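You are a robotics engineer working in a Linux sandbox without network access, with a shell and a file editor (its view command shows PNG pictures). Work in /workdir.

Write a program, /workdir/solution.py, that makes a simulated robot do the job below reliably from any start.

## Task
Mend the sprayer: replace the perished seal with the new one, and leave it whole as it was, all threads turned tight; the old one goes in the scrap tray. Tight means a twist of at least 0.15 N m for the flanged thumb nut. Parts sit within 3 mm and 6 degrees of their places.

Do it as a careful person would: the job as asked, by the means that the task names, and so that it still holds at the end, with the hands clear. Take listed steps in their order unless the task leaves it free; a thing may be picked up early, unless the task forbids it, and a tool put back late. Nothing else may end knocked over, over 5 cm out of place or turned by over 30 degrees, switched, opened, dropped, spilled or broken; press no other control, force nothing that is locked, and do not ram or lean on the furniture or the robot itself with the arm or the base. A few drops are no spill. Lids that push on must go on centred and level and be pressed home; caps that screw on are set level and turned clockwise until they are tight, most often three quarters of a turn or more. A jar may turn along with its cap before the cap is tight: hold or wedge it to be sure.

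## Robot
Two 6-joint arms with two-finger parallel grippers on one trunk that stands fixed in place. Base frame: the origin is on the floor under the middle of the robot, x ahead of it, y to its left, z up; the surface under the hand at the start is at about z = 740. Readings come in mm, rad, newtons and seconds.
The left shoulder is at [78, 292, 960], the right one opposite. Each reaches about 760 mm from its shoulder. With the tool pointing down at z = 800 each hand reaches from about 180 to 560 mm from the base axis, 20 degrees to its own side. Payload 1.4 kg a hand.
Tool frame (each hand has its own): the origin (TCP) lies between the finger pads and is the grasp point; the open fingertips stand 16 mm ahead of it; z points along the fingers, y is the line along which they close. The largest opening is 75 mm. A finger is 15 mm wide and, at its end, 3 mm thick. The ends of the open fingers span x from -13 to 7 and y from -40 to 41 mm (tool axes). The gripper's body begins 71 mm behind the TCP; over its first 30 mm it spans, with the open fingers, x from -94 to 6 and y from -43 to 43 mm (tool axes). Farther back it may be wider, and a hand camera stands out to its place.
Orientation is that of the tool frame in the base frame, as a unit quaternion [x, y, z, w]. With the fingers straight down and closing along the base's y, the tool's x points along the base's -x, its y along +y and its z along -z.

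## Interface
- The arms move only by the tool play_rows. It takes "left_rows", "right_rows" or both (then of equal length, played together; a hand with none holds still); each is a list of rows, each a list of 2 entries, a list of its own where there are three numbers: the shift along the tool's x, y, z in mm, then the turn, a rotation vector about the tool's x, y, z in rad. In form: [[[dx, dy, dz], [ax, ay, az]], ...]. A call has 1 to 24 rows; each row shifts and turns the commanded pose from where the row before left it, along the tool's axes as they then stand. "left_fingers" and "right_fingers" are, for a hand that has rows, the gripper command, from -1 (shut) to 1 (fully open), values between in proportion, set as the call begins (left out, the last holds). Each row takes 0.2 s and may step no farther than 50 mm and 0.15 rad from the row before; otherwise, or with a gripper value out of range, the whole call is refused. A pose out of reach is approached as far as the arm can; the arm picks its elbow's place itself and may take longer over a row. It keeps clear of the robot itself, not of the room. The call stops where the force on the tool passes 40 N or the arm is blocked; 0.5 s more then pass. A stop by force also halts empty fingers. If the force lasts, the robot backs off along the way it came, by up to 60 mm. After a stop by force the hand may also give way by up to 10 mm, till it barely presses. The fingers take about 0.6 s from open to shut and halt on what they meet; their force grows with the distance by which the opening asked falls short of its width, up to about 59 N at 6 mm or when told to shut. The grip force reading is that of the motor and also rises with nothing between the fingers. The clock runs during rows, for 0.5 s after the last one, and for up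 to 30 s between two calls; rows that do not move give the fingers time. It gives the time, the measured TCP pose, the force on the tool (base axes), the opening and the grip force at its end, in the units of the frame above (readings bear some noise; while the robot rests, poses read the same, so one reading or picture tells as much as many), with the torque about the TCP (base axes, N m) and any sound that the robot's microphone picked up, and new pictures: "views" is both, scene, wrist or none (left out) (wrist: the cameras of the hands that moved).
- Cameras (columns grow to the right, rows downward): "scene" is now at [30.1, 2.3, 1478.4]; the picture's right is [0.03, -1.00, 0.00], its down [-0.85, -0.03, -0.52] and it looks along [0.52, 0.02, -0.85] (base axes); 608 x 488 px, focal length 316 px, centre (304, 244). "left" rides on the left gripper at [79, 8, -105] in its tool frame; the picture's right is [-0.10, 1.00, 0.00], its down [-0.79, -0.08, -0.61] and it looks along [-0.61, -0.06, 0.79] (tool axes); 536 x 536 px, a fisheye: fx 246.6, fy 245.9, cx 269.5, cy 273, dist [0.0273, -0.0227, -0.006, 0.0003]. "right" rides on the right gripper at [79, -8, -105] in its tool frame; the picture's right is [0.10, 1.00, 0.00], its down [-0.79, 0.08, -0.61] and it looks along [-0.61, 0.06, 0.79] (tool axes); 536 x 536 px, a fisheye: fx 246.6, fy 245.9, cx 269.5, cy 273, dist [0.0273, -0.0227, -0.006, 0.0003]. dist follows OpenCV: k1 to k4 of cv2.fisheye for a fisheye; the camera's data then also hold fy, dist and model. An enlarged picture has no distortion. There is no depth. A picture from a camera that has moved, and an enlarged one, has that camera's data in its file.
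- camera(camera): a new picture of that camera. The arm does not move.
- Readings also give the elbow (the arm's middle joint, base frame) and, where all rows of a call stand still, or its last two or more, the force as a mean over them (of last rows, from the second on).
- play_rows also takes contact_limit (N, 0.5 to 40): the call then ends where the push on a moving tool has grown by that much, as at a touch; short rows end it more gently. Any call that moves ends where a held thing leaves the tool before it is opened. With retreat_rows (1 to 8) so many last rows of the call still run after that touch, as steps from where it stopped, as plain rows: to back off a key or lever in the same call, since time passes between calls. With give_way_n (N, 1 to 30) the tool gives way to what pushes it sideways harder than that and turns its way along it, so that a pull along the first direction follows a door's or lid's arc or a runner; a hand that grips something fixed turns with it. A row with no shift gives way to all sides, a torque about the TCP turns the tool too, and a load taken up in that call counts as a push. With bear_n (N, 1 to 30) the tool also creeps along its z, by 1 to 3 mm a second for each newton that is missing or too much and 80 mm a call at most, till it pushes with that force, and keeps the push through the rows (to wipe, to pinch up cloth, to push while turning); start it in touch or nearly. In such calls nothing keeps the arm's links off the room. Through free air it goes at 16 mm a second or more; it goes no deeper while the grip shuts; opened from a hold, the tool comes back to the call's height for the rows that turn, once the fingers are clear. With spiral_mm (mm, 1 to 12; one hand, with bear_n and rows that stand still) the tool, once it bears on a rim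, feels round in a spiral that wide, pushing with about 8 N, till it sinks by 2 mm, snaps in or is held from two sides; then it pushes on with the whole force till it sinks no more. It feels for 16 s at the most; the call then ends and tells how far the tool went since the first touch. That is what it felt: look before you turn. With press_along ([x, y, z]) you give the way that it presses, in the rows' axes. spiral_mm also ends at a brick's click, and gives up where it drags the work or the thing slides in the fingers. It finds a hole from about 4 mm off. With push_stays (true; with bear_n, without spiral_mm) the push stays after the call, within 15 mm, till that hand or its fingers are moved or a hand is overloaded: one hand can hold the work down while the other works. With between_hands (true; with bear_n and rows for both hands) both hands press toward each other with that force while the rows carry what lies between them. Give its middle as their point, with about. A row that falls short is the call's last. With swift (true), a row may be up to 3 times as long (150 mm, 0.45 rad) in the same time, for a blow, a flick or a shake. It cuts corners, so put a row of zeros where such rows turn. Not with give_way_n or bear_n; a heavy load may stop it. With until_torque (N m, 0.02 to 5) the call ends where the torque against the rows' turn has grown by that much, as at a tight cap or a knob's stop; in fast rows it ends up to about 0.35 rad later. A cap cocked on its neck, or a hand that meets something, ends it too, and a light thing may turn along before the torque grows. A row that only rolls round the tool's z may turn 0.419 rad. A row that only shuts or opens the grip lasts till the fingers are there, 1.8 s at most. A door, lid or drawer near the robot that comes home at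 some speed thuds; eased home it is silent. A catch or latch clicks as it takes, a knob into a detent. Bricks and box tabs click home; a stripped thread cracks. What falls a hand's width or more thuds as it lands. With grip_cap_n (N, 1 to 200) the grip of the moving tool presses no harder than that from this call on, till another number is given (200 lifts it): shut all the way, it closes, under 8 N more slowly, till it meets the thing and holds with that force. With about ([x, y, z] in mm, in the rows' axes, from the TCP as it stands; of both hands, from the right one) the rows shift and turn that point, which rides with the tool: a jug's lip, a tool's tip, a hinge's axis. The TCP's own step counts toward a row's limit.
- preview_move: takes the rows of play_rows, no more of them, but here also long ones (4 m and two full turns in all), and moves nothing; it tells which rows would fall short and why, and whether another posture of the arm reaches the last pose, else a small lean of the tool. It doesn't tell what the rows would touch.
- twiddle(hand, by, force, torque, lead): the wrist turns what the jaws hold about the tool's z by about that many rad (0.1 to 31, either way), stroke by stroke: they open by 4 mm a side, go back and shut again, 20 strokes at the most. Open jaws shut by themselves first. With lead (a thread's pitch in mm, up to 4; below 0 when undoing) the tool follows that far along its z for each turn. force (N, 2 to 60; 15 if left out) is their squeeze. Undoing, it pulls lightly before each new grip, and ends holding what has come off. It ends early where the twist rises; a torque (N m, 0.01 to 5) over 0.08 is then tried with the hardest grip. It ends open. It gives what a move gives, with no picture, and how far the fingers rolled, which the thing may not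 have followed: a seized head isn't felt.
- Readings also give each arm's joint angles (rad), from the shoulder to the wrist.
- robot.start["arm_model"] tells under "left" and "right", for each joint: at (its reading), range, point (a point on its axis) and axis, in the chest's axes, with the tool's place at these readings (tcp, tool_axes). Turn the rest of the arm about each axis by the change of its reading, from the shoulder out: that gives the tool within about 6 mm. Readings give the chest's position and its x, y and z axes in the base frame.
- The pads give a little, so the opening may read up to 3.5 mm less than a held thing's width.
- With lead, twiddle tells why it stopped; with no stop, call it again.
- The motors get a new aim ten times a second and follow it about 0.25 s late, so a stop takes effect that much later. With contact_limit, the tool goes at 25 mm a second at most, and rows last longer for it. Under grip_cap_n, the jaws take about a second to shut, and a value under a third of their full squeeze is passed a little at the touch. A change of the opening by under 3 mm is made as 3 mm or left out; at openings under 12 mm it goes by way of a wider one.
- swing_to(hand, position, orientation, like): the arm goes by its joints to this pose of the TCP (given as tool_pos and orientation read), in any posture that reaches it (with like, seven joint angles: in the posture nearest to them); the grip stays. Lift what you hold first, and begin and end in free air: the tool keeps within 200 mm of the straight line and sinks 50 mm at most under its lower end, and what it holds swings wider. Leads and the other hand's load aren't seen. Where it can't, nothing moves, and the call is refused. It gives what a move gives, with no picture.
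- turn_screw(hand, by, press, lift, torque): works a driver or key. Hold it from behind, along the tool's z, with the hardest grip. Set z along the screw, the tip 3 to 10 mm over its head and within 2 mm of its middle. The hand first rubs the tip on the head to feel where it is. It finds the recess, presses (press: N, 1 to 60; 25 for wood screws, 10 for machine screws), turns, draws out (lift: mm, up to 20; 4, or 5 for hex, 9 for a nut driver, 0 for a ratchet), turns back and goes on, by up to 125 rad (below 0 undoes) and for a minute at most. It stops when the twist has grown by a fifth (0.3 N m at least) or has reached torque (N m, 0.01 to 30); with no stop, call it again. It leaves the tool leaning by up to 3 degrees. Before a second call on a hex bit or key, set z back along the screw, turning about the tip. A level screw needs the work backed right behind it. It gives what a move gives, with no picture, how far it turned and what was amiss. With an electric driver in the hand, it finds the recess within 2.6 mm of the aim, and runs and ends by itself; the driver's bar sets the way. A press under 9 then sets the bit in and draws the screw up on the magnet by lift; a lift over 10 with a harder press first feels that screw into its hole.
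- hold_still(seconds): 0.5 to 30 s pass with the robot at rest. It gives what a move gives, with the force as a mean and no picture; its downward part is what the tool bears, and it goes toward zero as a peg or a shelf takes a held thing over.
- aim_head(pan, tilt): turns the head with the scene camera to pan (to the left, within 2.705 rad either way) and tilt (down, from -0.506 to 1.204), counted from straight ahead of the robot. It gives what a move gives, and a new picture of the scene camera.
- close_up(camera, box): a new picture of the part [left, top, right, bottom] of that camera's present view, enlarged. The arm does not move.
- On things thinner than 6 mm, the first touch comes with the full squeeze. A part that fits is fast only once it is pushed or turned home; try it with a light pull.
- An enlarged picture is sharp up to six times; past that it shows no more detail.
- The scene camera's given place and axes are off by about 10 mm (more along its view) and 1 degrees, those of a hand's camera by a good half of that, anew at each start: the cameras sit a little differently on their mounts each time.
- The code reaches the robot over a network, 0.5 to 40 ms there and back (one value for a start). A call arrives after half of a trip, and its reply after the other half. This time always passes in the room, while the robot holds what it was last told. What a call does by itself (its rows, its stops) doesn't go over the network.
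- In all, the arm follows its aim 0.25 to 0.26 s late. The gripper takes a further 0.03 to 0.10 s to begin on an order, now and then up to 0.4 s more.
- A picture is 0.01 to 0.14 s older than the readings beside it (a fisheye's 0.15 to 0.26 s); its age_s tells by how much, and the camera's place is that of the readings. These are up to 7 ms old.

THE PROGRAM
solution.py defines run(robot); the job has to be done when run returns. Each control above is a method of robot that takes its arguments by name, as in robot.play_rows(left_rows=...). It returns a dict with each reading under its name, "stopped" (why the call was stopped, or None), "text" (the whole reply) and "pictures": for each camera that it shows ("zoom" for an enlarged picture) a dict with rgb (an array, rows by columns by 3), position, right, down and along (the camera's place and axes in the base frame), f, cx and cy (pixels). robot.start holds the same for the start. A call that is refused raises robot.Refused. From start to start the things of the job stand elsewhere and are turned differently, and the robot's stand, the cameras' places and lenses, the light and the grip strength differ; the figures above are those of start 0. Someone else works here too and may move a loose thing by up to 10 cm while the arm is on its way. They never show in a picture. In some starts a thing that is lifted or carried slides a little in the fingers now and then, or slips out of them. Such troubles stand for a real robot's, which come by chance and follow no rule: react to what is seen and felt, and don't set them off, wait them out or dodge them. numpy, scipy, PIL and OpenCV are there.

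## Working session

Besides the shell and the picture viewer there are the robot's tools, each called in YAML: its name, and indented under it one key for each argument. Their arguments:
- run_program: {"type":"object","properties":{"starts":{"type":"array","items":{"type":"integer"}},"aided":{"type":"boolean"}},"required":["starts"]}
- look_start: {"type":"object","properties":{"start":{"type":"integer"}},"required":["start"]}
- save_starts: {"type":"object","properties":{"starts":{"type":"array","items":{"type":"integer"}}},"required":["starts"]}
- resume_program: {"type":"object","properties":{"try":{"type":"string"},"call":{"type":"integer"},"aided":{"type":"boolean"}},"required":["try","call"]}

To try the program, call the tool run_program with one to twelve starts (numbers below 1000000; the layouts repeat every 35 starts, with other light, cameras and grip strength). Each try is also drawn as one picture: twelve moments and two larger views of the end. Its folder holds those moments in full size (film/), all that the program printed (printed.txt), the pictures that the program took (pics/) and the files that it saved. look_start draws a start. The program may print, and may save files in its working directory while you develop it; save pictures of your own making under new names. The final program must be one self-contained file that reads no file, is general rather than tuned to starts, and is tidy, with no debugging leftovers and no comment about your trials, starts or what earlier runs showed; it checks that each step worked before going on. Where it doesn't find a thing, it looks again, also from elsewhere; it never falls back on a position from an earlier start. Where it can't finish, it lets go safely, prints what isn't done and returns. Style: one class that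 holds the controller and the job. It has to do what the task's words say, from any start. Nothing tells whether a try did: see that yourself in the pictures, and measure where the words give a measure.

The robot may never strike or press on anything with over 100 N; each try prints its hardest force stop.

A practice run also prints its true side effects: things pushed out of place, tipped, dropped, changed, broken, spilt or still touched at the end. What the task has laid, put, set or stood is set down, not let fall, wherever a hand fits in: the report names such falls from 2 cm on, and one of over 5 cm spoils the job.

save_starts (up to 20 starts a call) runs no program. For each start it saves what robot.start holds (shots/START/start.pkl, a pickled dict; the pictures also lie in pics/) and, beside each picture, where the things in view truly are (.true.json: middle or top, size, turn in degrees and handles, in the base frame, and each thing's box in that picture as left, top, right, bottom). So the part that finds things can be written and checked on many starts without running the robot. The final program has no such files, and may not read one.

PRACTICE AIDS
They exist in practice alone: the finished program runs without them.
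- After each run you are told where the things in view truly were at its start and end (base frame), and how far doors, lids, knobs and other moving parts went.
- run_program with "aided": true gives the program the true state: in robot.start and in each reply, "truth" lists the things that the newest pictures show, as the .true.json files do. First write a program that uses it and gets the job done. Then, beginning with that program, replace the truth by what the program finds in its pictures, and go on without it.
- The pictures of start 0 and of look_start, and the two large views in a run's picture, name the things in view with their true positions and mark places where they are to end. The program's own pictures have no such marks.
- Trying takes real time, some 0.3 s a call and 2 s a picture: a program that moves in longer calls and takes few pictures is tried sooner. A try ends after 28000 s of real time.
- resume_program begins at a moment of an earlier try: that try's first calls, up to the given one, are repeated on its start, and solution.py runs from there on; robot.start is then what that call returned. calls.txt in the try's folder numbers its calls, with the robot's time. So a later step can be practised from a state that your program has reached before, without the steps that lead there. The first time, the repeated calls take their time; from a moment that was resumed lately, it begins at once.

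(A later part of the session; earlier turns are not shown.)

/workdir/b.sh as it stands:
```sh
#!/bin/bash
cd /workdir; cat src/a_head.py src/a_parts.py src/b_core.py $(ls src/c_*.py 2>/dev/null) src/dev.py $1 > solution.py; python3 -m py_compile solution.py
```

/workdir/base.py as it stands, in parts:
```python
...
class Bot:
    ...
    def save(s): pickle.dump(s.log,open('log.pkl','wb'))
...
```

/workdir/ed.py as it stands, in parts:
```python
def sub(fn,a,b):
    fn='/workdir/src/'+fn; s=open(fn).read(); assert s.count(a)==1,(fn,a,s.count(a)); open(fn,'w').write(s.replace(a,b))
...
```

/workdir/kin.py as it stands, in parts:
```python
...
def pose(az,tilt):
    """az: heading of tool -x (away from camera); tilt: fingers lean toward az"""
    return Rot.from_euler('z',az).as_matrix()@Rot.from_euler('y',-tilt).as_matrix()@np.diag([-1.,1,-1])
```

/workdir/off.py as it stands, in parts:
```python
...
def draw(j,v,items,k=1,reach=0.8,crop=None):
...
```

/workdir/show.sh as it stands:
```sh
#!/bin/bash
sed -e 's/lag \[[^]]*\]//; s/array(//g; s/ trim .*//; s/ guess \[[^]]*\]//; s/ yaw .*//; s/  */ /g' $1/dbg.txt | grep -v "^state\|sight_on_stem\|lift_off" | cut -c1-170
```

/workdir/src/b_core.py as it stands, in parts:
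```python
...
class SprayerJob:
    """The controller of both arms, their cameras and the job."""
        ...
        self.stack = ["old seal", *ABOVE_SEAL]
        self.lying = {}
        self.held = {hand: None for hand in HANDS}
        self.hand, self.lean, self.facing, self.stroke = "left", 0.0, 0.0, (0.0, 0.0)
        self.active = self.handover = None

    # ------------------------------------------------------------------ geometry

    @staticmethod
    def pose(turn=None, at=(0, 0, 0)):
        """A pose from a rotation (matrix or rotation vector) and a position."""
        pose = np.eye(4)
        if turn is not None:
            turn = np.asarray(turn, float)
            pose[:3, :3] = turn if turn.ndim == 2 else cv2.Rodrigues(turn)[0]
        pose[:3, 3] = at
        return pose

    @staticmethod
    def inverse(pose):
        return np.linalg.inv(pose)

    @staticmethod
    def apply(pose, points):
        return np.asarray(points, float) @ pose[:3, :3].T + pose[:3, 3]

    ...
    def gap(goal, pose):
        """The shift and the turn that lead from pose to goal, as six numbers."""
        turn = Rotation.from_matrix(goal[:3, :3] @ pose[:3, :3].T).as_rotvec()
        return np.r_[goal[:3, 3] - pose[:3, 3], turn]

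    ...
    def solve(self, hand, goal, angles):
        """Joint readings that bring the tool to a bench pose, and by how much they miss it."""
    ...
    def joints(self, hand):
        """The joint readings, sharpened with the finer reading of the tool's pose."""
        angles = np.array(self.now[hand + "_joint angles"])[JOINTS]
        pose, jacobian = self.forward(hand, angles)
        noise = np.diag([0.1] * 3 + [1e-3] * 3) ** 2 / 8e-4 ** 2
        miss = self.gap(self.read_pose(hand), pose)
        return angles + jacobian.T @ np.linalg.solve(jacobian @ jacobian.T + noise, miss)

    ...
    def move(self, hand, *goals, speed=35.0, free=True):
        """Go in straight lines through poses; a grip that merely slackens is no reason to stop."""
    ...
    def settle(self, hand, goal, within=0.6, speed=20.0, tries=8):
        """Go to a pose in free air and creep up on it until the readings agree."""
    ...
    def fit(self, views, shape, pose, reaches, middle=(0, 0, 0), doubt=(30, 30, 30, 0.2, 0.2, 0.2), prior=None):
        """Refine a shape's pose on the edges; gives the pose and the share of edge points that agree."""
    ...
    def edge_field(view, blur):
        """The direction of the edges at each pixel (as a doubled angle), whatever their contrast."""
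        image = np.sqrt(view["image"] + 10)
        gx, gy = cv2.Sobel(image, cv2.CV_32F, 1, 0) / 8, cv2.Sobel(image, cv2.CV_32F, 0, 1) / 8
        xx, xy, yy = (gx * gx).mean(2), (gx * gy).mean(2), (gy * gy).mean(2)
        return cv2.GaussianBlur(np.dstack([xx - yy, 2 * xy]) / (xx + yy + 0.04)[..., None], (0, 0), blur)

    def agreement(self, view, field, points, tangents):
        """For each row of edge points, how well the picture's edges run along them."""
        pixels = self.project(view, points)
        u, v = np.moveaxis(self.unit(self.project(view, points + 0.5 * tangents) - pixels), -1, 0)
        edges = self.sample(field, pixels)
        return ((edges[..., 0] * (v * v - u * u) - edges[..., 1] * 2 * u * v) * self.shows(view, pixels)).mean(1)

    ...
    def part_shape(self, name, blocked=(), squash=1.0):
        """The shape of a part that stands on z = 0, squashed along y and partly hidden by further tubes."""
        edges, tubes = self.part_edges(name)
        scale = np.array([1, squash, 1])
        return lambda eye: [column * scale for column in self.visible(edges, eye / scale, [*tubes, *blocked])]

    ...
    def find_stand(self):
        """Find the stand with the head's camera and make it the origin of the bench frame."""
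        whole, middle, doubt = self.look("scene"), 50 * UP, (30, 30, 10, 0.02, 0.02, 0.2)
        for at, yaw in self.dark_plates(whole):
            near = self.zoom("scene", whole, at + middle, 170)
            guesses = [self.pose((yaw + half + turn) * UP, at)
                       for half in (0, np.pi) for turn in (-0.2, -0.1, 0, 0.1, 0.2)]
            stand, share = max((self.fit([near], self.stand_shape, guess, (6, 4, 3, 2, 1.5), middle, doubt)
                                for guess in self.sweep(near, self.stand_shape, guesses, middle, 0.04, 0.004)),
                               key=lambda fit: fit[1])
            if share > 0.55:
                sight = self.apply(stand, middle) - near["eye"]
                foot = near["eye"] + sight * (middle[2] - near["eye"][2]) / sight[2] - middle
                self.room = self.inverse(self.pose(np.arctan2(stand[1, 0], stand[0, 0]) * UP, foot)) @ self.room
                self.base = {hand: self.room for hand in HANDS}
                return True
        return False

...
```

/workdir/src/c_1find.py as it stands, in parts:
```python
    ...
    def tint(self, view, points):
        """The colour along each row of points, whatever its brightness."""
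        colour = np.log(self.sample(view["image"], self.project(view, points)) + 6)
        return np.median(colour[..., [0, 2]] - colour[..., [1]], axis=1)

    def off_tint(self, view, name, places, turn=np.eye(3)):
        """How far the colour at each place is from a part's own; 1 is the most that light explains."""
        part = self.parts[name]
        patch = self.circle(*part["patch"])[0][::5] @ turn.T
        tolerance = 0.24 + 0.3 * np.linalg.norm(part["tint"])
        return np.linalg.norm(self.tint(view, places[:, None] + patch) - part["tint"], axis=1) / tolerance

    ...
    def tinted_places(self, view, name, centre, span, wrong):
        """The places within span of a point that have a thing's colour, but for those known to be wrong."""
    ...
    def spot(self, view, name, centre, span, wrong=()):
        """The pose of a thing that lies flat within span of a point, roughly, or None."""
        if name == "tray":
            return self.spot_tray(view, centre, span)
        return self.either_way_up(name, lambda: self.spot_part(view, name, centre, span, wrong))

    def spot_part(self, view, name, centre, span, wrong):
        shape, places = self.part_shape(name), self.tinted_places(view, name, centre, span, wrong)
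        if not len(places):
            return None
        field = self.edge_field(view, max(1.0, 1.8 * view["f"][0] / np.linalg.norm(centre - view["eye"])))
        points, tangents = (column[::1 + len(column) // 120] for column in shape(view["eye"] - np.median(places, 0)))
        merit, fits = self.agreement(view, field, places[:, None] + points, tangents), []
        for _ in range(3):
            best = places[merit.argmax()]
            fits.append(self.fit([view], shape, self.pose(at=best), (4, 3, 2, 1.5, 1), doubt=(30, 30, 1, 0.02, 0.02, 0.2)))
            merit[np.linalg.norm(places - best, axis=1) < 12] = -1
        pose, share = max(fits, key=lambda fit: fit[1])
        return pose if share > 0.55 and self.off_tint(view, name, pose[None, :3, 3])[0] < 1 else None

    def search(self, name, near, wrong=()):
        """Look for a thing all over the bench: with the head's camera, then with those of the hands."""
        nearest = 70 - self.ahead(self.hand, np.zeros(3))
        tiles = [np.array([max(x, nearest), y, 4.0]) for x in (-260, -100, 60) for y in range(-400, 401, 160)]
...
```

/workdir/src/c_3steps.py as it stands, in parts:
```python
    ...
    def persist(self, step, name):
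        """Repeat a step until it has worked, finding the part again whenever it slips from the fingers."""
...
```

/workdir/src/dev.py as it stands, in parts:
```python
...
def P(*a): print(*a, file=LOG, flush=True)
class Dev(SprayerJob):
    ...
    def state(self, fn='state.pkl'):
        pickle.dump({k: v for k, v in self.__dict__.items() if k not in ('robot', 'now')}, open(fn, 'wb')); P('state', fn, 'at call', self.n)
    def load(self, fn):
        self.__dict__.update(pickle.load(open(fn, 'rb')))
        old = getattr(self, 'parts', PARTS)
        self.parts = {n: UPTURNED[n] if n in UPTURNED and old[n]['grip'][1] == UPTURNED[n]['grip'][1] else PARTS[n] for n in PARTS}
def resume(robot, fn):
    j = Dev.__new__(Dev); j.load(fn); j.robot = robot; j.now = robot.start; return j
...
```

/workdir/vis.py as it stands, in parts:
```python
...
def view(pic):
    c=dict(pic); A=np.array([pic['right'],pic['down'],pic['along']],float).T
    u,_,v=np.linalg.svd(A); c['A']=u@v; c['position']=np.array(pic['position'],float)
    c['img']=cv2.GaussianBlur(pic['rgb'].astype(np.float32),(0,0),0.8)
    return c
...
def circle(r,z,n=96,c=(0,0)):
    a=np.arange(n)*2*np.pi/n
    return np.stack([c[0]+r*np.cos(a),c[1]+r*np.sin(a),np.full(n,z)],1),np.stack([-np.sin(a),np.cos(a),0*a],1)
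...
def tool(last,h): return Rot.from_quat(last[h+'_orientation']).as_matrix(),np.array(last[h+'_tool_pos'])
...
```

```bash
cd /workdir && ./show.sh runs/032_start112 | awk '/fetch ring/{f=1} f{print} /seated ring/{if(f)exit}'; echo; ./show.sh runs/032_start113 | head -40
```

```text
[430-447 t665.7] fetch ring right 0.36 -> None
 [451] fit ring q0.90 ([ 1.57, 3.29, 165.26]), [-0.62, -0.36])) 
 [451] stand r True n1 q0.81 [-1.41 1.78 1.18 0.01 0.03 0.04]
 [457] fit ring q0.91 ([ 0.49, 0.02, 130.82]), [2.17, 1.09])) 
 [457] stand r True n1 q0.79 [ 0.12 -0.58 -0.59 -0.07 0.05 0.02]
 [470] fit ring q0.92 ([ -1.02, -0.45, 128.96]), [3.89, 2.37])) 
 [470] stand r True n1 q0.78 [ 1.67 -0.79 0.4 -0.06 0.02 -0.02]
 [495] fit ring q0.92 ([ -2.57, 0.21, 129.48]), [3.75, 2.79])) 
 [495] stand r True n1 q0.82 [ 0.7 -0.63 0.62 -0.03 0.04 0.01]
 [508] fit ring q0.93 ([ 1.45, -1.06, 129.51]), [0.11, 0.23])) 
 [508] stand r True n1 q0.80 [-2.3 1.35 -0.3 0.03 0.02 0.03]
 [528] fit ring q0.51 None 
[447-537 t750.7] thread_on -> True
[537-540 t753.6] lower right . -> 0.9
[447-540 t753.6] put_on ring -> None
 [545] fit ring q0.89 ([ -0.25, 2.13, 113.47]), [0.13, 0.19])) 
 [545] stand r True n1 q0.76 [ 0.07 -2.32 0.43 0.08 -0.06 -0.01]
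[540-545 t757.8] seated ring -> True

wall 06:11:56
[4-6 t8.5] find_stand -> True
[8-8 t8.5] spot . new seal [60.0, 240.0, 4.0] . . -> None
[11-13 t15.8] find_fingers right -> True
 [15] stand r True n25 q0.80 [26.28 -9.81 2.49 1.22 -2.02 -1.31]
 [19] stand r True n1 q0.84 [-0.66 -0.28 -1.72 -0.03 0.05 -0.1 ]
 [23] stand r True n1 q0.82 [-0.68 0.74 0.49 -0.13 0.12 0.1 ]
[8-23 t35.7] calibrate right -> None
[26-26 t39.2] spot . new seal [60.0, -80.0, 4.0] . . -> None
[29-29 t41.7] spot . new seal [-100.0, -80.0, 4.0] . . -> None
[34-36 t51.7] find_fingers left -> True
 [38] stand l True n25 q0.88 [ 20.63 -21.8 -0.11 -3.17 -2.28 4.04]
 [42] stand l True n1 q0.88 [-0.6 -0.42 0.13 -0.19 0.24 -0.05]
 [46] stand l True n1 q0.90 [-0.48 -1.16 -0.68 -0.18 -0.02 -0.06]
[31-46 t71.5] calibrate left -> None
[49-49 t74.6] spot . new seal [-100.0, 80.0, 4.0] . . -> None
[54-54 t83.5] spot . new seal [-194.73, -80.0, 4.0] . . -> None
[59-59 t92.4] spot . new seal [-194.73, 80.0, 4.0] . . -> None
[64-64 t100.5] spot . new seal [60.0, -240.0, 4.0] . . -> None
[69-69 t107.6] spot . new seal [60.0, 240.0, 4.0] . . -> [26.5, 241.0, 3.8]
[6-69 t107.6] search new seal [0.0, 0.0, 0.0] -> [26.5, 241.0, 3.8]
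[73-73 t111.6] spot . tray [60.0, -240.0, 4.0] . . -> [-34.9, -329.4, 0.0]
[69-73 t111.6] search tray [0.0, 0.0, 0.0] -> [-34.9, -329.4, 0.0]
[0-76 t111.6] prepare -> None
choose right 0.18 [-0.97 2.13] 0.63 stem [444.73 -51.74 740. ]
 [81] fit nut q0.89 ([ -1.91, 0.62, 124.98]), [1.66, 0.61])) 
 [81] stand r True n1 q0.85 [ 1.45 -1.06 -0.44 0.02 0.04 -0.03]
 [84] stand r True n1 q0.84 [ 1.84 -0.82 0.03 -0.12 -0. -0.11]
 [87] stand r True n13 q0.85 [-2.55 4.79 -0.19 -0.03 -0.25 0.14]
[91 t141.4] fingers 0 55 r [ -1.16 1.16 148.96] F [-1.2, -0.5, 0.1] T [0.02, -0.01, 0.03] w 26.8 52.9
[92 t146.8] swing z131.5 to 2.13 at 2.13 True r [ -2.04 2.9 149.76] F [-0.5, 0.0, -1.5] T [0.13, -0.22, -0.01] w 26.8 52.4
[95 t155.3] fingers 0 34 r [ -0.41 0.33 150.57] F [-2.6, -1.0, -0.5] T [0.08, -0.16, 0.03] w 26.8 30.0
[96 t160.7] swing z132.2 to 2.13 at 2.13 True r [ -2.35 2.76 151.45] F [-3.2, -0.9, -1.7] T [0.08, -0.09, -0.03] w 26.4 29.0
[99 t169.5] fingers 0 34 r [ -0.53 0.58 150.31] F [-1.3, -1.9, 0.0] T [0.03, -0.06, 0.07] w 26.4 29.4
[100 t174.9] swing z132.8 to 2.13 at 2.13 True r [ -2.26 2.98 150.96] F [-0.8, 0.7, 2.0] T [-0.11, 0.19, -0.01] w 26.4 28.9
[106 t185.8] fingers 0 34 r [ -0.56 0.75 150.04] F [-0.1, 0.7, -1.5] T [-0.01, -0.02, 0.01] w 26.4 31.3
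[107 t191.2] swing z133.4 to 2.13 at 2.13 True r [ -2.4 3.91 150.74] F [0.4, 0.9, 1.0] T [0.06, 0.11, -0.04] w 26.4 31.3
[113 t202.2] fingers 0 34 r [ -0.46 0.77 151.73] F [-0.6, -0.7, -0.3] T [0.14, -0.17, 0.0] w 26.8 30.6
[114 t207.5] swing z134.0 to 2.13 at 2.13 True r [ -1.7 2.78 152.88] F [0.5, 1.8, 2.5] T [-0.06, 0.18, -0.03] w 26.4 29.5
[120 t218.3] fingers 0 34 r [ -0.6 0.97 151.24] F [0.0, 1.1, 0.3] T [0.01, 0.0, 0.0] w 26.8 30.3
```

```bash
cd /workdir && ls runs/032_start113/pics | head -12; head -12 runs/032_start113/calls.txt | cut -c1-200; echo; for d in runs/02[457]_* runs/032_*; do grep -a -B1 "set_down" $d/dbg.txt | grep -a "lower\|set_down" | paste - - | sed -E 's/.*lower [a-z]+ \. \. -> ([-0-9.]+).*set_down ([a-z]+) \[([^]]*)\].*-> (.*)/\1 \2 \3 \4/' | awk -v d=$d '{ if ($1>4.5 || $1<-5) print d, $0}'; done
```

```text
000_left.json
000_left.png
000_right.json
000_right.png
000_scene.json
000_scene.png
006_scene.json
006_scene.png
007_zoom.json
007_zoom.png
008_scene.json
008_scene.png
1 0.1 s preview_move
2 4.9 s play_rows
3 4.9 s preview_move
4 8.5 s play_rows
5 8.5 s camera
6 8.8 s close_up
7 10.1 s camera
8 10.3 s close_up
9 11.5 s play_rows
10 11.6 s preview_move
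11 15.8 s play_rows
12 15.8 s camera

runs/024_start2 5.1 left -80.0, -170.0, 0.0 True
runs/025_start36 4.6 left -120.0, -80.0, 0.0 True
runs/025_start36 4.8 left -60.0, -170.0, 0.0 True
runs/025_start42     if self.set_down(hand, at, heading):	  File "solution.py", line 1020, in set_down
runs/025_start47 6.3 left -130.0, -190.0, 0.0 True
runs/025_start51 5.3 left -110.0, 10.0, 0.0 True
runs/025_start58     if self.set_down(hand, at, heading):	  File "solution.py", line 1020, in set_down
runs/027_start36 5.2 left -120.0, -100.0, 0.0 True
runs/027_start36 5.7 left -60.0, -170.0, 0.0 True
runs/027_start42 4.7 right -170.0, 210.0, 0.0 True
runs/027_start48 6.4 left -130.0, -230.0, 0.0 True
runs/027_start70 9.7 left -120.0, -230.0, 0.0 False
runs/027_start70 10.1 left -140.0, -240.0, 0.0 False
runs/027_start70 9.7 left -160.0, -230.0, 0.0 False
runs/027_start70 10.5 left -170.0, -250.0, 0.0 False
runs/027_start77 4.9 right -170.0, 220.0, 0.0 True
runs/027_start84 5.1 left -130.0, -270.0, 0.0 True
runs/032_start105 5.2 left -70.0, -160.0, 0.0 True
runs/032_start106 4.7 left -110.0, -110.0, 0.0 True
runs/032_start106 4.6 left -90.0, -190.0, 0.0 True
runs/032_start108 9.1 left -150.0, -240.0, 0.0 False
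runs/032_start108 10.0 left -150.0, -240.0, 0.0 False
runs/032_start108 4.8 left -160.0, -230.0, 0.0 True
runs/032_start112 5.6 right -170.0, 210.0, 0.0 True
runs/032_start114 5.9 left -100.0, -100.0, 0.0 True
runs/032_start116 5.3 left -50.0, -180.0, 0.0 True
runs/032_start116 6.5 left -110.0, -240.0, 0.0 True
```

View /workdir/runs/032_start113/pics/009_zoom.png

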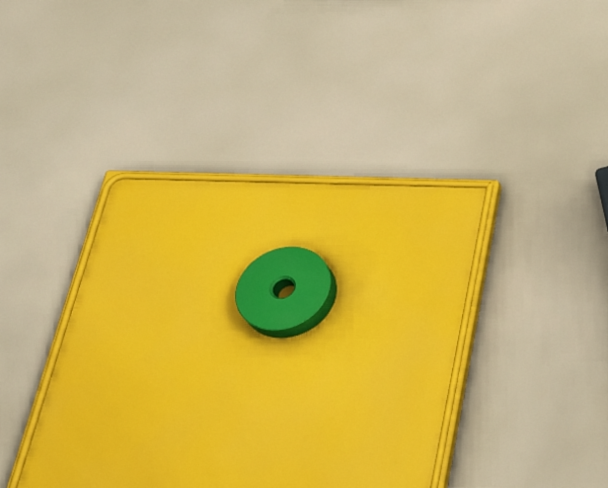

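```bash
cd /workdir && cat runs/032_start113/pics/009_zoom.json; echo; for d in runs/02[457]_* runs/032_*; do grep -a -B1 "set_down.*4.0\]" $d/dbg.txt | grep -a "lower\|set_down" | paste - - | sed -E 's/.*lower [a-z]+ \. \. -> ([-0-9.]+).*set_down ([a-z]+) \[([^]]*)\].*-> (.*)/\1 \2 \3 \4/' ; done | sort -n | awk '{printf "%s%s ", $1, substr($2,1,1)}'
```

```text
{"position": [23.1, -21.2, 1474.7], "right": [-0.294, -0.9558, 0.0], "down": [-0.8392, 0.2581, -0.4787], "along": [0.4576, -0.1408, -0.878], "f": 1605.2, "cx": 966.7, "cy": 250.1, "age_s": 0.103}
-4.5r -4.4r -4.0r -2.9r -2.7r -2.6r -2.4r -2.3r -1.9r -1.8r -1.8r -1.8r -1.6r -1.6r -1.5r -1.4r -1.3r -1.3r -1.3r -1.3r -1.2r -1.1r -1.1r -1.0r -1.0r -0.9r -0.7r -0.6r -0.4r -0.3r -0.2r 0.2r 0.5l 0.8r 1.1r 1.2r 2.2l 2.3r 2.4l 2.6l 2.7r 2.8l 2.8l 
```

```bash
cd /workdir && cat > t39.py <<'E'
from off import *
def pic(d,nm):
    p=json.load(open(f'{d}/pics/{nm}.json')); p['rgb']=np.array(Image.open(f'{d}/pics/{nm}.png').convert('RGB')); return p
if __name__=='__main__':
    d='runs/032_start113'
    j=Dev.__new__(Dev); j.load(sorted(glob.glob(d+'/st*_remove.pkl'))[0]); j.lying={}
    v=j.view(pic(d,'009_zoom')); c=np.array([60,240,4.])
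    pl=j.tinted_places(v,'new seal',c,90,())
    print(len(pl),pl.mean(0),j.tint(v,pl.mean(0)[None,None]+j.circle(14,10)[0][::5]))
    j.shares=[]
    print(SprayerJob.spot(j,v,'new seal',c,90),j.shares)
E
python3 t39.py
```

```text
122 [ 28.43 250.87   4.  ] [[-1.09 -0.81]]
None [0.49032258064516127, 0.3548387096774194, 0.14838709677419354]
```

```bash
cd /workdir && cat >> t39.py <<'E'
    sh=j.part_shape('new seal'); ims=[]
    for dz in (1,10,30):
        T,s=j.fit([v],sh,j.pose(at=pl.mean(0)),(4,3,2,1.5,1),doubt=(30,30,dz,.02,.02,.2)); print(dz,T[:3,3],s)
        ims.append(draw(j,v,[(sh,T)],3,1,(220,230,350,360)))
    Image.fromarray(np.hstack(ims)).save('/tmp/a.png')
E
python3 t39.py
```

```text
122 [ 28.43 250.87   4.  ] [[-1.09 -0.81]]
None [0.49032258064516127, 0.3548387096774194, 0.14838709677419354]
1 [ 28.43 250.57   4.01] 0.2709677419354839
10 [ 28.48 250.6    3.94] 0.23225806451612904
30 [ 14.81 242.66  23.44] 0.3935483870967742
```

View /tmp/a.png

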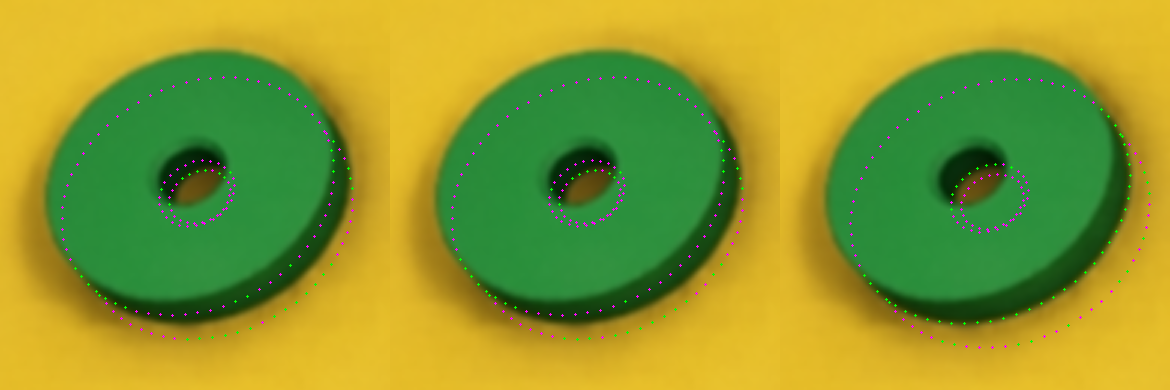

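```bash
cd /workdir && cat >> t39.py <<'E'
    field = j.edge_field(v, max(1.0, 1.8 * v["f"][0] / np.linalg.norm(c - v["eye"])))
    points, tangents = (column[::1 + len(column) // 120] for column in sh(v["eye"] - np.median(pl, 0)))
    merit= j.agreement(v, field, pl[:, None] + points, tangents); b=pl[merit.argmax()]; print(b,np.sort(merit)[-5:]); ims=[]
    for dz in (1,10,30):
        T,s=j.fit([v],sh,j.pose(at=b),(4,3,2,1.5,1),doubt=(30,30,dz,.02,.02,.2)); print(dz,T[:3,3],s)
        ims.append(draw(j,v,[(sh,T)],3,1,(220,230,350,360)))
    Image.fromarray(np.hstack(ims)).save('/tmp/a.png')
E
python3 t39.py
```

```text
122 [ 28.43 250.87   4.  ] [[-1.09 -0.81]]
None [0.49032258064516127, 0.3548387096774194, 0.14838709677419354]
1 [ 28.43 250.57   4.01] 0.2709677419354839
10 [ 28.48 250.6    3.94] 0.23225806451612904
30 [ 14.81 242.66  23.44] 0.3935483870967742
[ 33. 252.   4.] [0.3  0.36 0.38 0.39 0.47]
1 [ 31.42 251.34   4.  ] 0.49032258064516127
10 [ 14.47 242.6   33.61] 0.967741935483871
30 [ 12.42 241.6   36.78] 0.967741935483871
```

View /tmp/a.png

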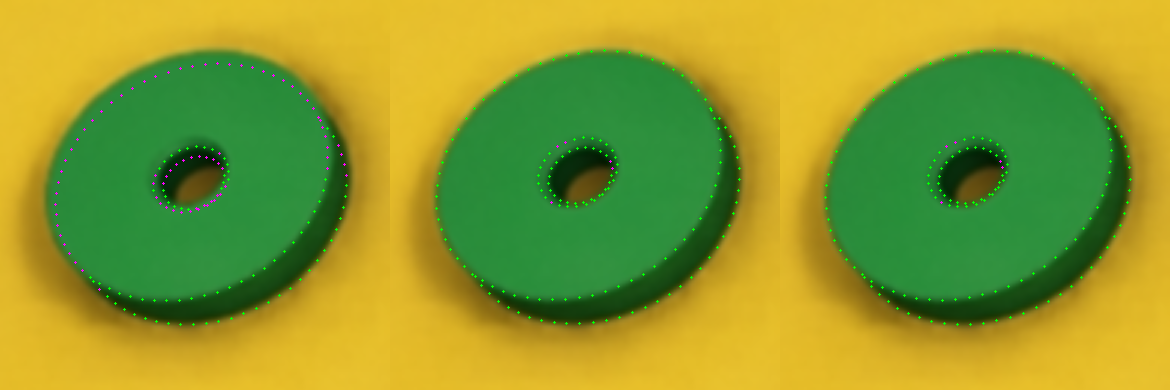

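```bash
cd /workdir && cp -r src src_032 && cat ed.py && python3 - <<'E'
from ed import *
sub('src/c_1find.py','''        merit, fits = self.agreement(view, field, places[:, None] + points, tangents), []
        for _ in range(3):
            best = places[merit.argmax()]
            fits.append(self.fit([view], shape, self.pose(at=best), (4, 3, 2, 1.5, 1), doubt=(30, 30, 1, 0.02, 0.02, 0.2)))
            merit[np.linalg.norm(places - best, axis=1) < 12] = -1
        pose, share = max(fits, key=lambda fit: fit[1])
        return pose if share > 0.55 and self.off_tint(view, name, pose[None, :3, 3])[0] < 1 else None
''','''        merit, fits = self.agreement(view, field, places[:, None] + points, tangents), []
        doubt = (30, 30, 10, 0.02, 0.02, 0.2)
        for _ in range(3):
            best = places[merit.argmax()]
            pose, share = self.fit([view], shape, self.pose(at=best), (4, 3, 2, 1.5, 1), doubt=doubt)
            if share > 0.55 and abs(pose[2, 3] - centre[2]) < 10 + 0.06 * view["eye"][2]:
                fits.append((share, self.at_height(view, pose[:3, 3], centre[2])))
            merit[np.linalg.norm(places - best, axis=1) < 12] = -1
        fits.sort(key=lambda fit: -fit[0])
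        return next((self.pose(at=at) for _, at in fits if self.off_tint(view, name, at[None])[0] < 1), None)
''')
sub('src/b_core.py','''                sight = self.apply(stand, middle) - near["eye"]
                foot = near["eye"] + sight * (middle[2] - near["eye"][2]) / sight[2] - middle
''','''                foot = self.at_height(near, self.apply(stand, middle), middle[2]) - middle
''')
sub('src/b_core.py','''    @staticmethod
    def sample(image, pixels):''','''    @staticmethod
    def at_height(view, point, z):
        """Where the line of sight through a point has the height z."""
        sight = point - view["eye"]
        return view["eye"] + sight * (z - view["eye"][2]) / sight[2]

    @staticmethod
    def sample(image, pixels):''')
E
ls runs/032_start112/k | sed -n 45,75p | tr '\n' ' '; sed -n 455,540p runs/032_start112/calls.txt | awk '{printf "%s:%s:%s ", $1,$2,substr($4,1,4)}'; cat v1.py
```

```text
def sub(fn,a,b):
    fn='/workdir/src/'+fn; s=open(fn).read(); assert s.count(a)==1,(fn,a,s.count(a)); open(fn,'w').write(s.replace(a,b))
def between(fn,a,b,new):
    fn='/workdir/src/'+fn; s=open(fn).read(); i=s.index(a); k=s.index(b,i) if b else len(s); open(fn,'w').write(s[:i]+new+s[k:])
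0470_obs.pkl 0495_obs.pkl 0508_obs.pkl 0528_obs.pkl 0545_obs.pkl 0551_obs.pkl 0558_obs.pkl 0562_obs.pkl 0568_obs.pkl 0663_obs.pkl 455:677.5:play 456:677.5:came 457:677.5:clos 458:680.2:play 459:681.1:play 460:681.8:play 461:682.5:play 462:683.3:play 463:684.0:play 464:684.7:play 465:685.5:play 466:687.6:play 467:688.7:play 468:689.5:play 469:689.5:came 470:689.5:clos 471:692.2:play 472:692.9:play 473:693.7:play 474:694.5:play 475:695.3:play 476:696.0:play 477:696.7:play 478:697.5:play 479:699.4:play 480:700.5:play 481:701.4:play 482:702.1:play 483:702.8:play 484:703.6:play 485:704.3:play 486:705.0:play 487:705.7:play 488:706.5:play 489:708.6:play 490:709.7:play 491:710.5:play 492:711.2:play 493:711.9:play 494:711.9:came 495:712.0:clos 496:714.8:play 497:715.7:play 498:716.4:play 499:717.2:play 500:717.9:play 501:718.6:play 502:719.3:play 503:720.1:play 504:722.2:play 505:723.4:play 506:724.1:play 507:724.1:came 508:724.1:clos 509:726.0:play 510:726.8:play 511:727.5:play 512:728.2:play 513:728.9:play 514:729.7:play 515:731.8:play 516:733.0:play 517:733.7:play 518:734.4:play 519:735.1:play 520:736.1:play 521:736.8:play 522:737.5:play 523:738.3:play 524:739.0:play 525:741.1:play 526:742.2:play 527:742.2:came 528:742.3:clos 529:743.5:play 530:744.2:play 531:744.9:play 532:745.6:play 533:746.4:play 534:747.1:play 535:747.8:play 536:748.6:play 537:750.7:play 538:751.6:play 539:752.9:play 540:753.6:play import pickle,sys,numpy as np,cv2
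ims=[]
for f in sys.argv[2:]:
    d=pickle.load(open(f,'rb'))
    ims+= [cv2.resize(np.clip(v['image'].astype(np.float32),0,255).astype(np.uint8),(536,536)) for v in d['views']]
rows=[np.hstack(ims[i:i+2]) for i in range(0,len(ims),2)]
cv2.imwrite(sys.argv[1],np.vstack(rows)[...,::-1])Traceback (most recent call last):
  File "<stdin>", line 2, in <module>
  File "/workdir/ed.py", line 2, in sub
    fn='/workdir/src/'+fn; s=open(fn).read(); assert s.count(a)==1,(fn,a,s.count(a)); open(fn,'w').write(s.replace(a,b))
                             ~~~~^^^^
FileNotFoundError: [Errno 2] No such file or directory: '/workdir/src/src/c_1find.py'
```

```bash
cd /workdir && python3 - <<'E'
from ed import *
sub('c_1find.py','''        merit, fits = self.agreement(view, field, places[:, None] + points, tangents), []
        for _ in range(3):
            best = places[merit.argmax()]
            fits.append(self.fit([view], shape, self.pose(at=best), (4, 3, 2, 1.5, 1), doubt=(30, 30, 1, 0.02, 0.02, 0.2)))
            merit[np.linalg.norm(places - best, axis=1) < 12] = -1
        pose, share = max(fits, key=lambda fit: fit[1])
        return pose if share > 0.55 and self.off_tint(view, name, pose[None, :3, 3])[0] < 1 else None
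''','''        merit, fits = self.agreement(view, field, places[:, None] + points, tangents), []
        doubt = (30, 30, 10, 0.02, 0.02, 0.2)
        for _ in range(3):
            best = places[merit.argmax()]
            pose, share = self.fit([view], shape, self.pose(at=best), (4, 3, 2, 1.5, 1), doubt=doubt)
            if share > 0.55 and abs(pose[2, 3] - centre[2]) < 10 + 0.06 * view["eye"][2]:
                fits.append((share, self.at_height(view, pose[:3, 3], centre[2])))
            merit[np.linalg.norm(places - best, axis=1) < 12] = -1
        fits.sort(key=lambda fit: -fit[0])
        return next((self.pose(at=at) for _, at in fits if self.off_tint(view, name, at[None])[0] < 1), None)
''')
sub('b_core.py','''                sight = self.apply(stand, middle) - near["eye"]
                foot = near["eye"] + sight * (middle[2] - near["eye"][2]) / sight[2] - middle
''','''                foot = self.at_height(near, self.apply(stand, middle), middle[2]) - middle
''')
sub('b_core.py','''    @staticmethod
    def sample(image, pixels):''','''    @staticmethod
    def at_height(view, point, z):
        """Where the line of sight through a point has the height z."""
        sight = point - view["eye"]
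        return view["eye"] + sight * (z - view["eye"][2]) / sight[2]

    @staticmethod
    def sample(image, pixels):''')
import pickle,numpy as np,cv2,glob
ims=[]
for n in (447,457,470,495,508,528):
    d=pickle.load(open(f'runs/032_start112/k/{n:04d}_obs.pkl','rb'))
    ims.append(cv2.resize(np.clip(d['views'][1]['image'].astype(np.float32),0,255).astype(np.uint8),(500,500)))
cv2.imwrite('/tmp/a.png',np.vstack([np.hstack(ims[:3]),np.hstack(ims[3:])])[...,::-1])
E
grep -a "fingers 0 25" runs/032_start112/dbg.txt | cut -c1-200
```

```text
[163 t317.2] fingers 0 25 r [ -2.04  -0.86 121.69] lag [ -7.  -7.  -5.  15.  -3. -12.] F [-0.2, -0.5, 1.9] T [-0.02, -0.01, 0.01] w 56.5 21.2
[444 t664.1] fingers 0 25 r [-163.78  207.96   27.7 ] lag [ -5. -17.  23.  -5.  -2.  -4.] F [-0.4, -0.7, -0.1] T [0.02, -0.01, -0.03] w 32.0 22.4
```

View /tmp/a.png

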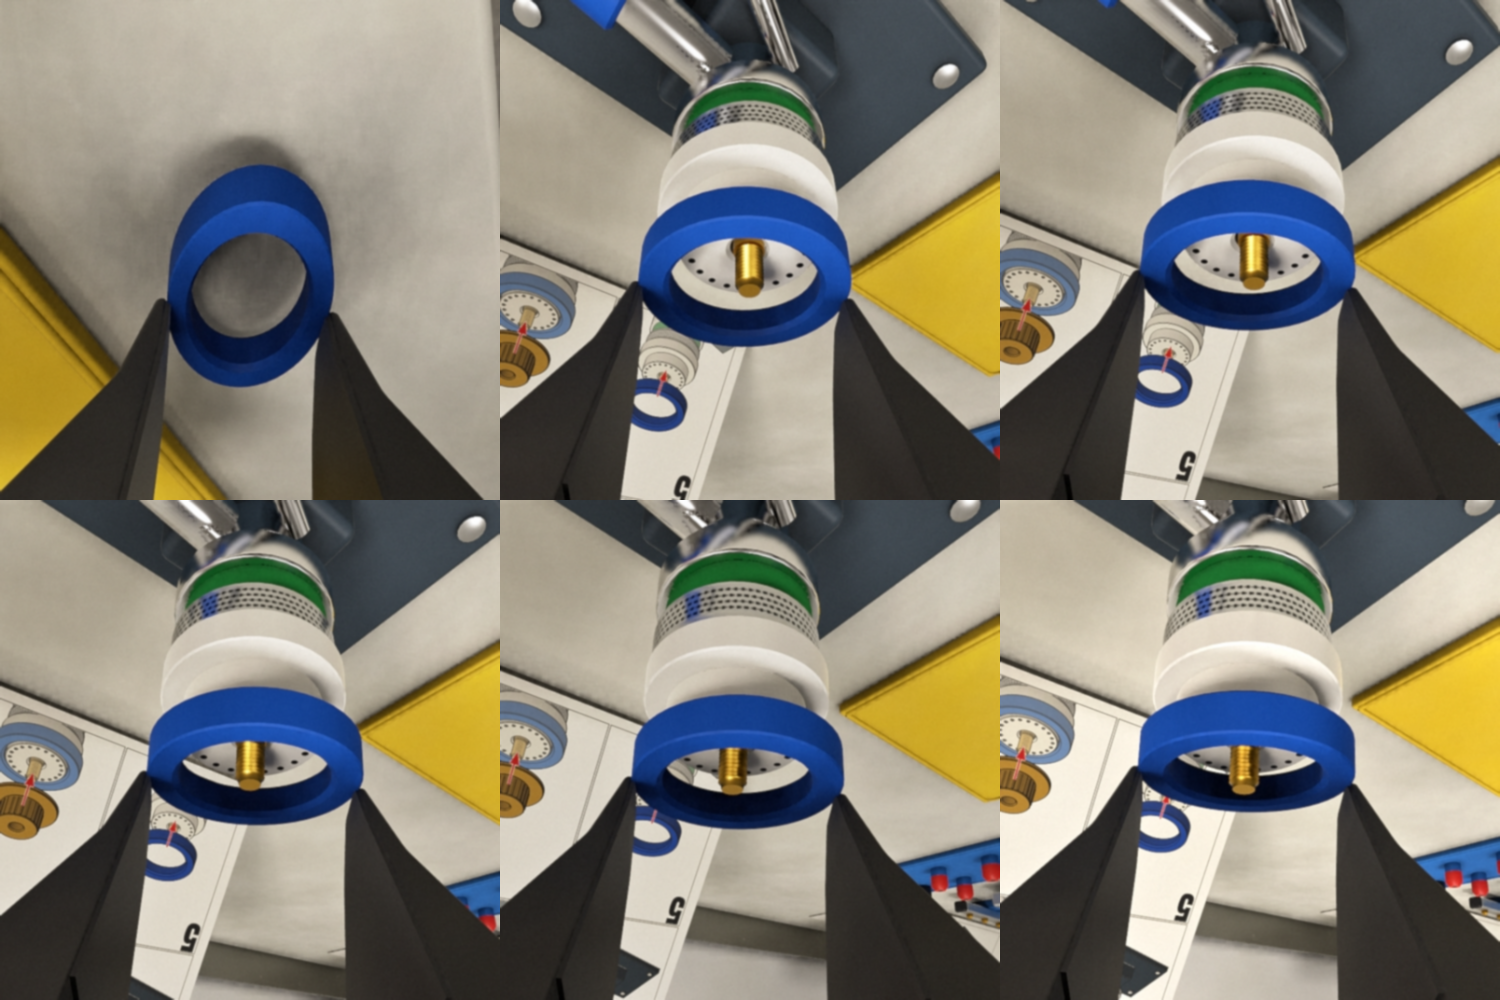

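```bash
cd /workdir && for d in runs/027_* runs/032_*; do echo -n "$d: "; grep -a "\] thread_on" $d/dbg.txt | sed -E 's/\[([0-9]+)-([0-9]+).*-> (.).*/\1 \2 \3/' | awk '{printf "%d%s ", $2-$1, $3}'; echo; done; ls runs/032_start112/*.pkl; cat > e21.py <<'E'
def _settle(self, hand, goal, within=0.6, speed=20.0, tries=8):
    self.sgoal=goal; P('  settle',within,'play',np.round(self.play[hand]*1e3).tolist()); r=SprayerJob.settle(self,hand,goal,within,speed,tries); self.sgoal=None; return r
def _move(self,hand,*goals,**k):
    r=SprayerJob.move(self,hand,*goals,**k); g=goals[-1]; q=self.joints(hand); qg,m=self.solve(hand,g,q)
    P('     ',self.n,'miss',self.gap(g,self.tool(hand))*[1,1,1,1e3,1e3,1e3],'dq',np.round((qg-q)*1e3,1),'lag',np.round((self.aim[hand]-q)*1e3),'ik %.1f'%m,'F',self.now[hand+'_force'],k.get('free',''))
    return r
Dev.settle=_settle; Dev.move=_move
def run(robot):
    j=resume(robot,'/workdir/runs/032_start112/st0430_mount_part.pkl')
    try:
        j.persist(j.mount_part,'ring')
    except Exception:
        P(traceback.format_exc())
    j.state()
E
./b.sh e21.py
```

```text
runs/027_start102: 17T 10T 15T 19T 
runs/027_start36: 14T 14T 10T 24T 16T 
runs/027_start39: 19T 19T 17T 19T 100F 29T 
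runs/027_start42: 24T 11T 19T 16T 42T 
runs/027_start48: 19T 27T 12T 85T 13T 
runs/027_start58: 15T 18T 14T 19T 27T 
runs/027_start70: 16T 18T 19T 19T 14T 
runs/027_start75: 17T 17T 12T 16T 45T 
runs/027_start77: 19T 9T 19T 32T 41T 
runs/027_start80: 15T 17T 19T 19T 42T 
runs/027_start84: 19T 19T 11T 27T 18T 
runs/027_start93: 18T 14T 17T 17T 38T 
runs/032_start105: 14T 19T 19T 33T 38T 
runs/032_start106: 19T 12T 19T 17T 19T 
runs/032_start107: 17T 14T 19T 18T 28T 
runs/032_start108: 17T 14T 18T 19T 17T 
runs/032_start109: 13T 15T 13T 18T 18T 
runs/032_start110: 16T 19T 19T 19T 19T 
runs/032_start111: 10T 18T 47T 18T 18T 
runs/032_start112: 23T 19T 19T 90T 19T 
runs/032_start113: 30T 19T 19T 17T 17T 
runs/032_start114: 13T 18T 12T 17T 19T 
runs/032_start115: 15T 19T 16T 26T 19T 
runs/032_start116: 15T 15T 19T 23T 12T 
runs/032_start112/st0013_remove.pkl
runs/032_start112/st0033_unscrew.pkl
runs/032_start112/st0150_remove.pkl
runs/032_start112/st0179_remove.pkl
runs/032_start112/st0209_remove.pkl
runs/032_start112/st0236_remove.pkl
runs/032_start112/st0251_scrap.pkl
runs/032_start112/st0265_mount_part.pkl
runs/032_start112/st0334_mount_part.pkl
runs/032_start112/st0388_mount_part.pkl
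runs/032_start112/st0430_mount_part.pkl
runs/032_start112/st0545_mount_part.pkl
runs/032_start112/st0580_screw_on.pkl
runs/032_start112/state.pkl
```

resume_program:
  try: "032_start112"
  call: 430
  aided: true

```text
start 112: the program ran to its end; ended at 687 s after 43 calls; force stops 0; side effects: none; picture: runs/033_start112/film.png
truly, at the start (base frame, mm): new seal middle [451.0, 212.0, 753.0], turned -106.0 degrees; gauze strainer middle [465.0, -39.0, 838.0], turned -90.0 degrees; spray face middle [465.0, -39.0, 854.0], turned -90.0 degrees; bumper ring middle [465.0, -39.0, 859.0], turned -90.0 degrees; flanged thumb nut middle [465.0, -39.0, 874.0], turned -90.0 degrees; perished seal middle [465.0, -39.0, 827.0], turned -90.0 degrees; scrap tray top [474.0, -358.0, 744.0], turned 51.0 degrees; spray valve stand middle [465.0, -60.0, 809.0], turned -90.0 degrees; yellow spares board middle [448.0, 211.0, 744.0], turned -91.0 degrees; scrap tray middle [474.0, -358.0, 755.0], turned -129.0 degrees
truly, at the end (base frame, mm): new seal middle [465.0, -38.0, 827.0], turned -133.0 degrees; gauze strainer middle [465.0, -39.0, 838.0], turned -48.0 degrees; spray face middle [466.0, -39.0, 854.0], turned -90.0 degrees; bumper ring middle [467.0, -39.0, 859.0], turned -91.0 degrees; flanged thumb nut middle [326.0, 69.0, 750.0], turned 70.0 degrees; perished seal middle [473.0, -358.0, 749.0], turned -131.0 degrees; scrap tray top [474.0, -358.0, 744.0], turned 51.0 degrees; spray valve stand middle [465.0, -60.0, 809.0], turned -90.0 degrees; leaflet middle [745.0, -97.0, 873.0], turned -88.0 degrees; yellow spares board middle [448.0, 211.0, 744.0], turned -91.0 degrees; scrap tray middle [474.0, -358.0, 755.0], turned -129.0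 degrees; wash jet middle [552.0, 450.0, 763.0], turned 90.0 degrees; drive jet middle [552.0, 510.0, 763.0], turned 90.0 degrees; wash jet middle [614.0, 450.0, 763.0], turned 90.0 degrees; drive jet middle [614.0, 510.0, 763.0], turned 90.0 degrees
```

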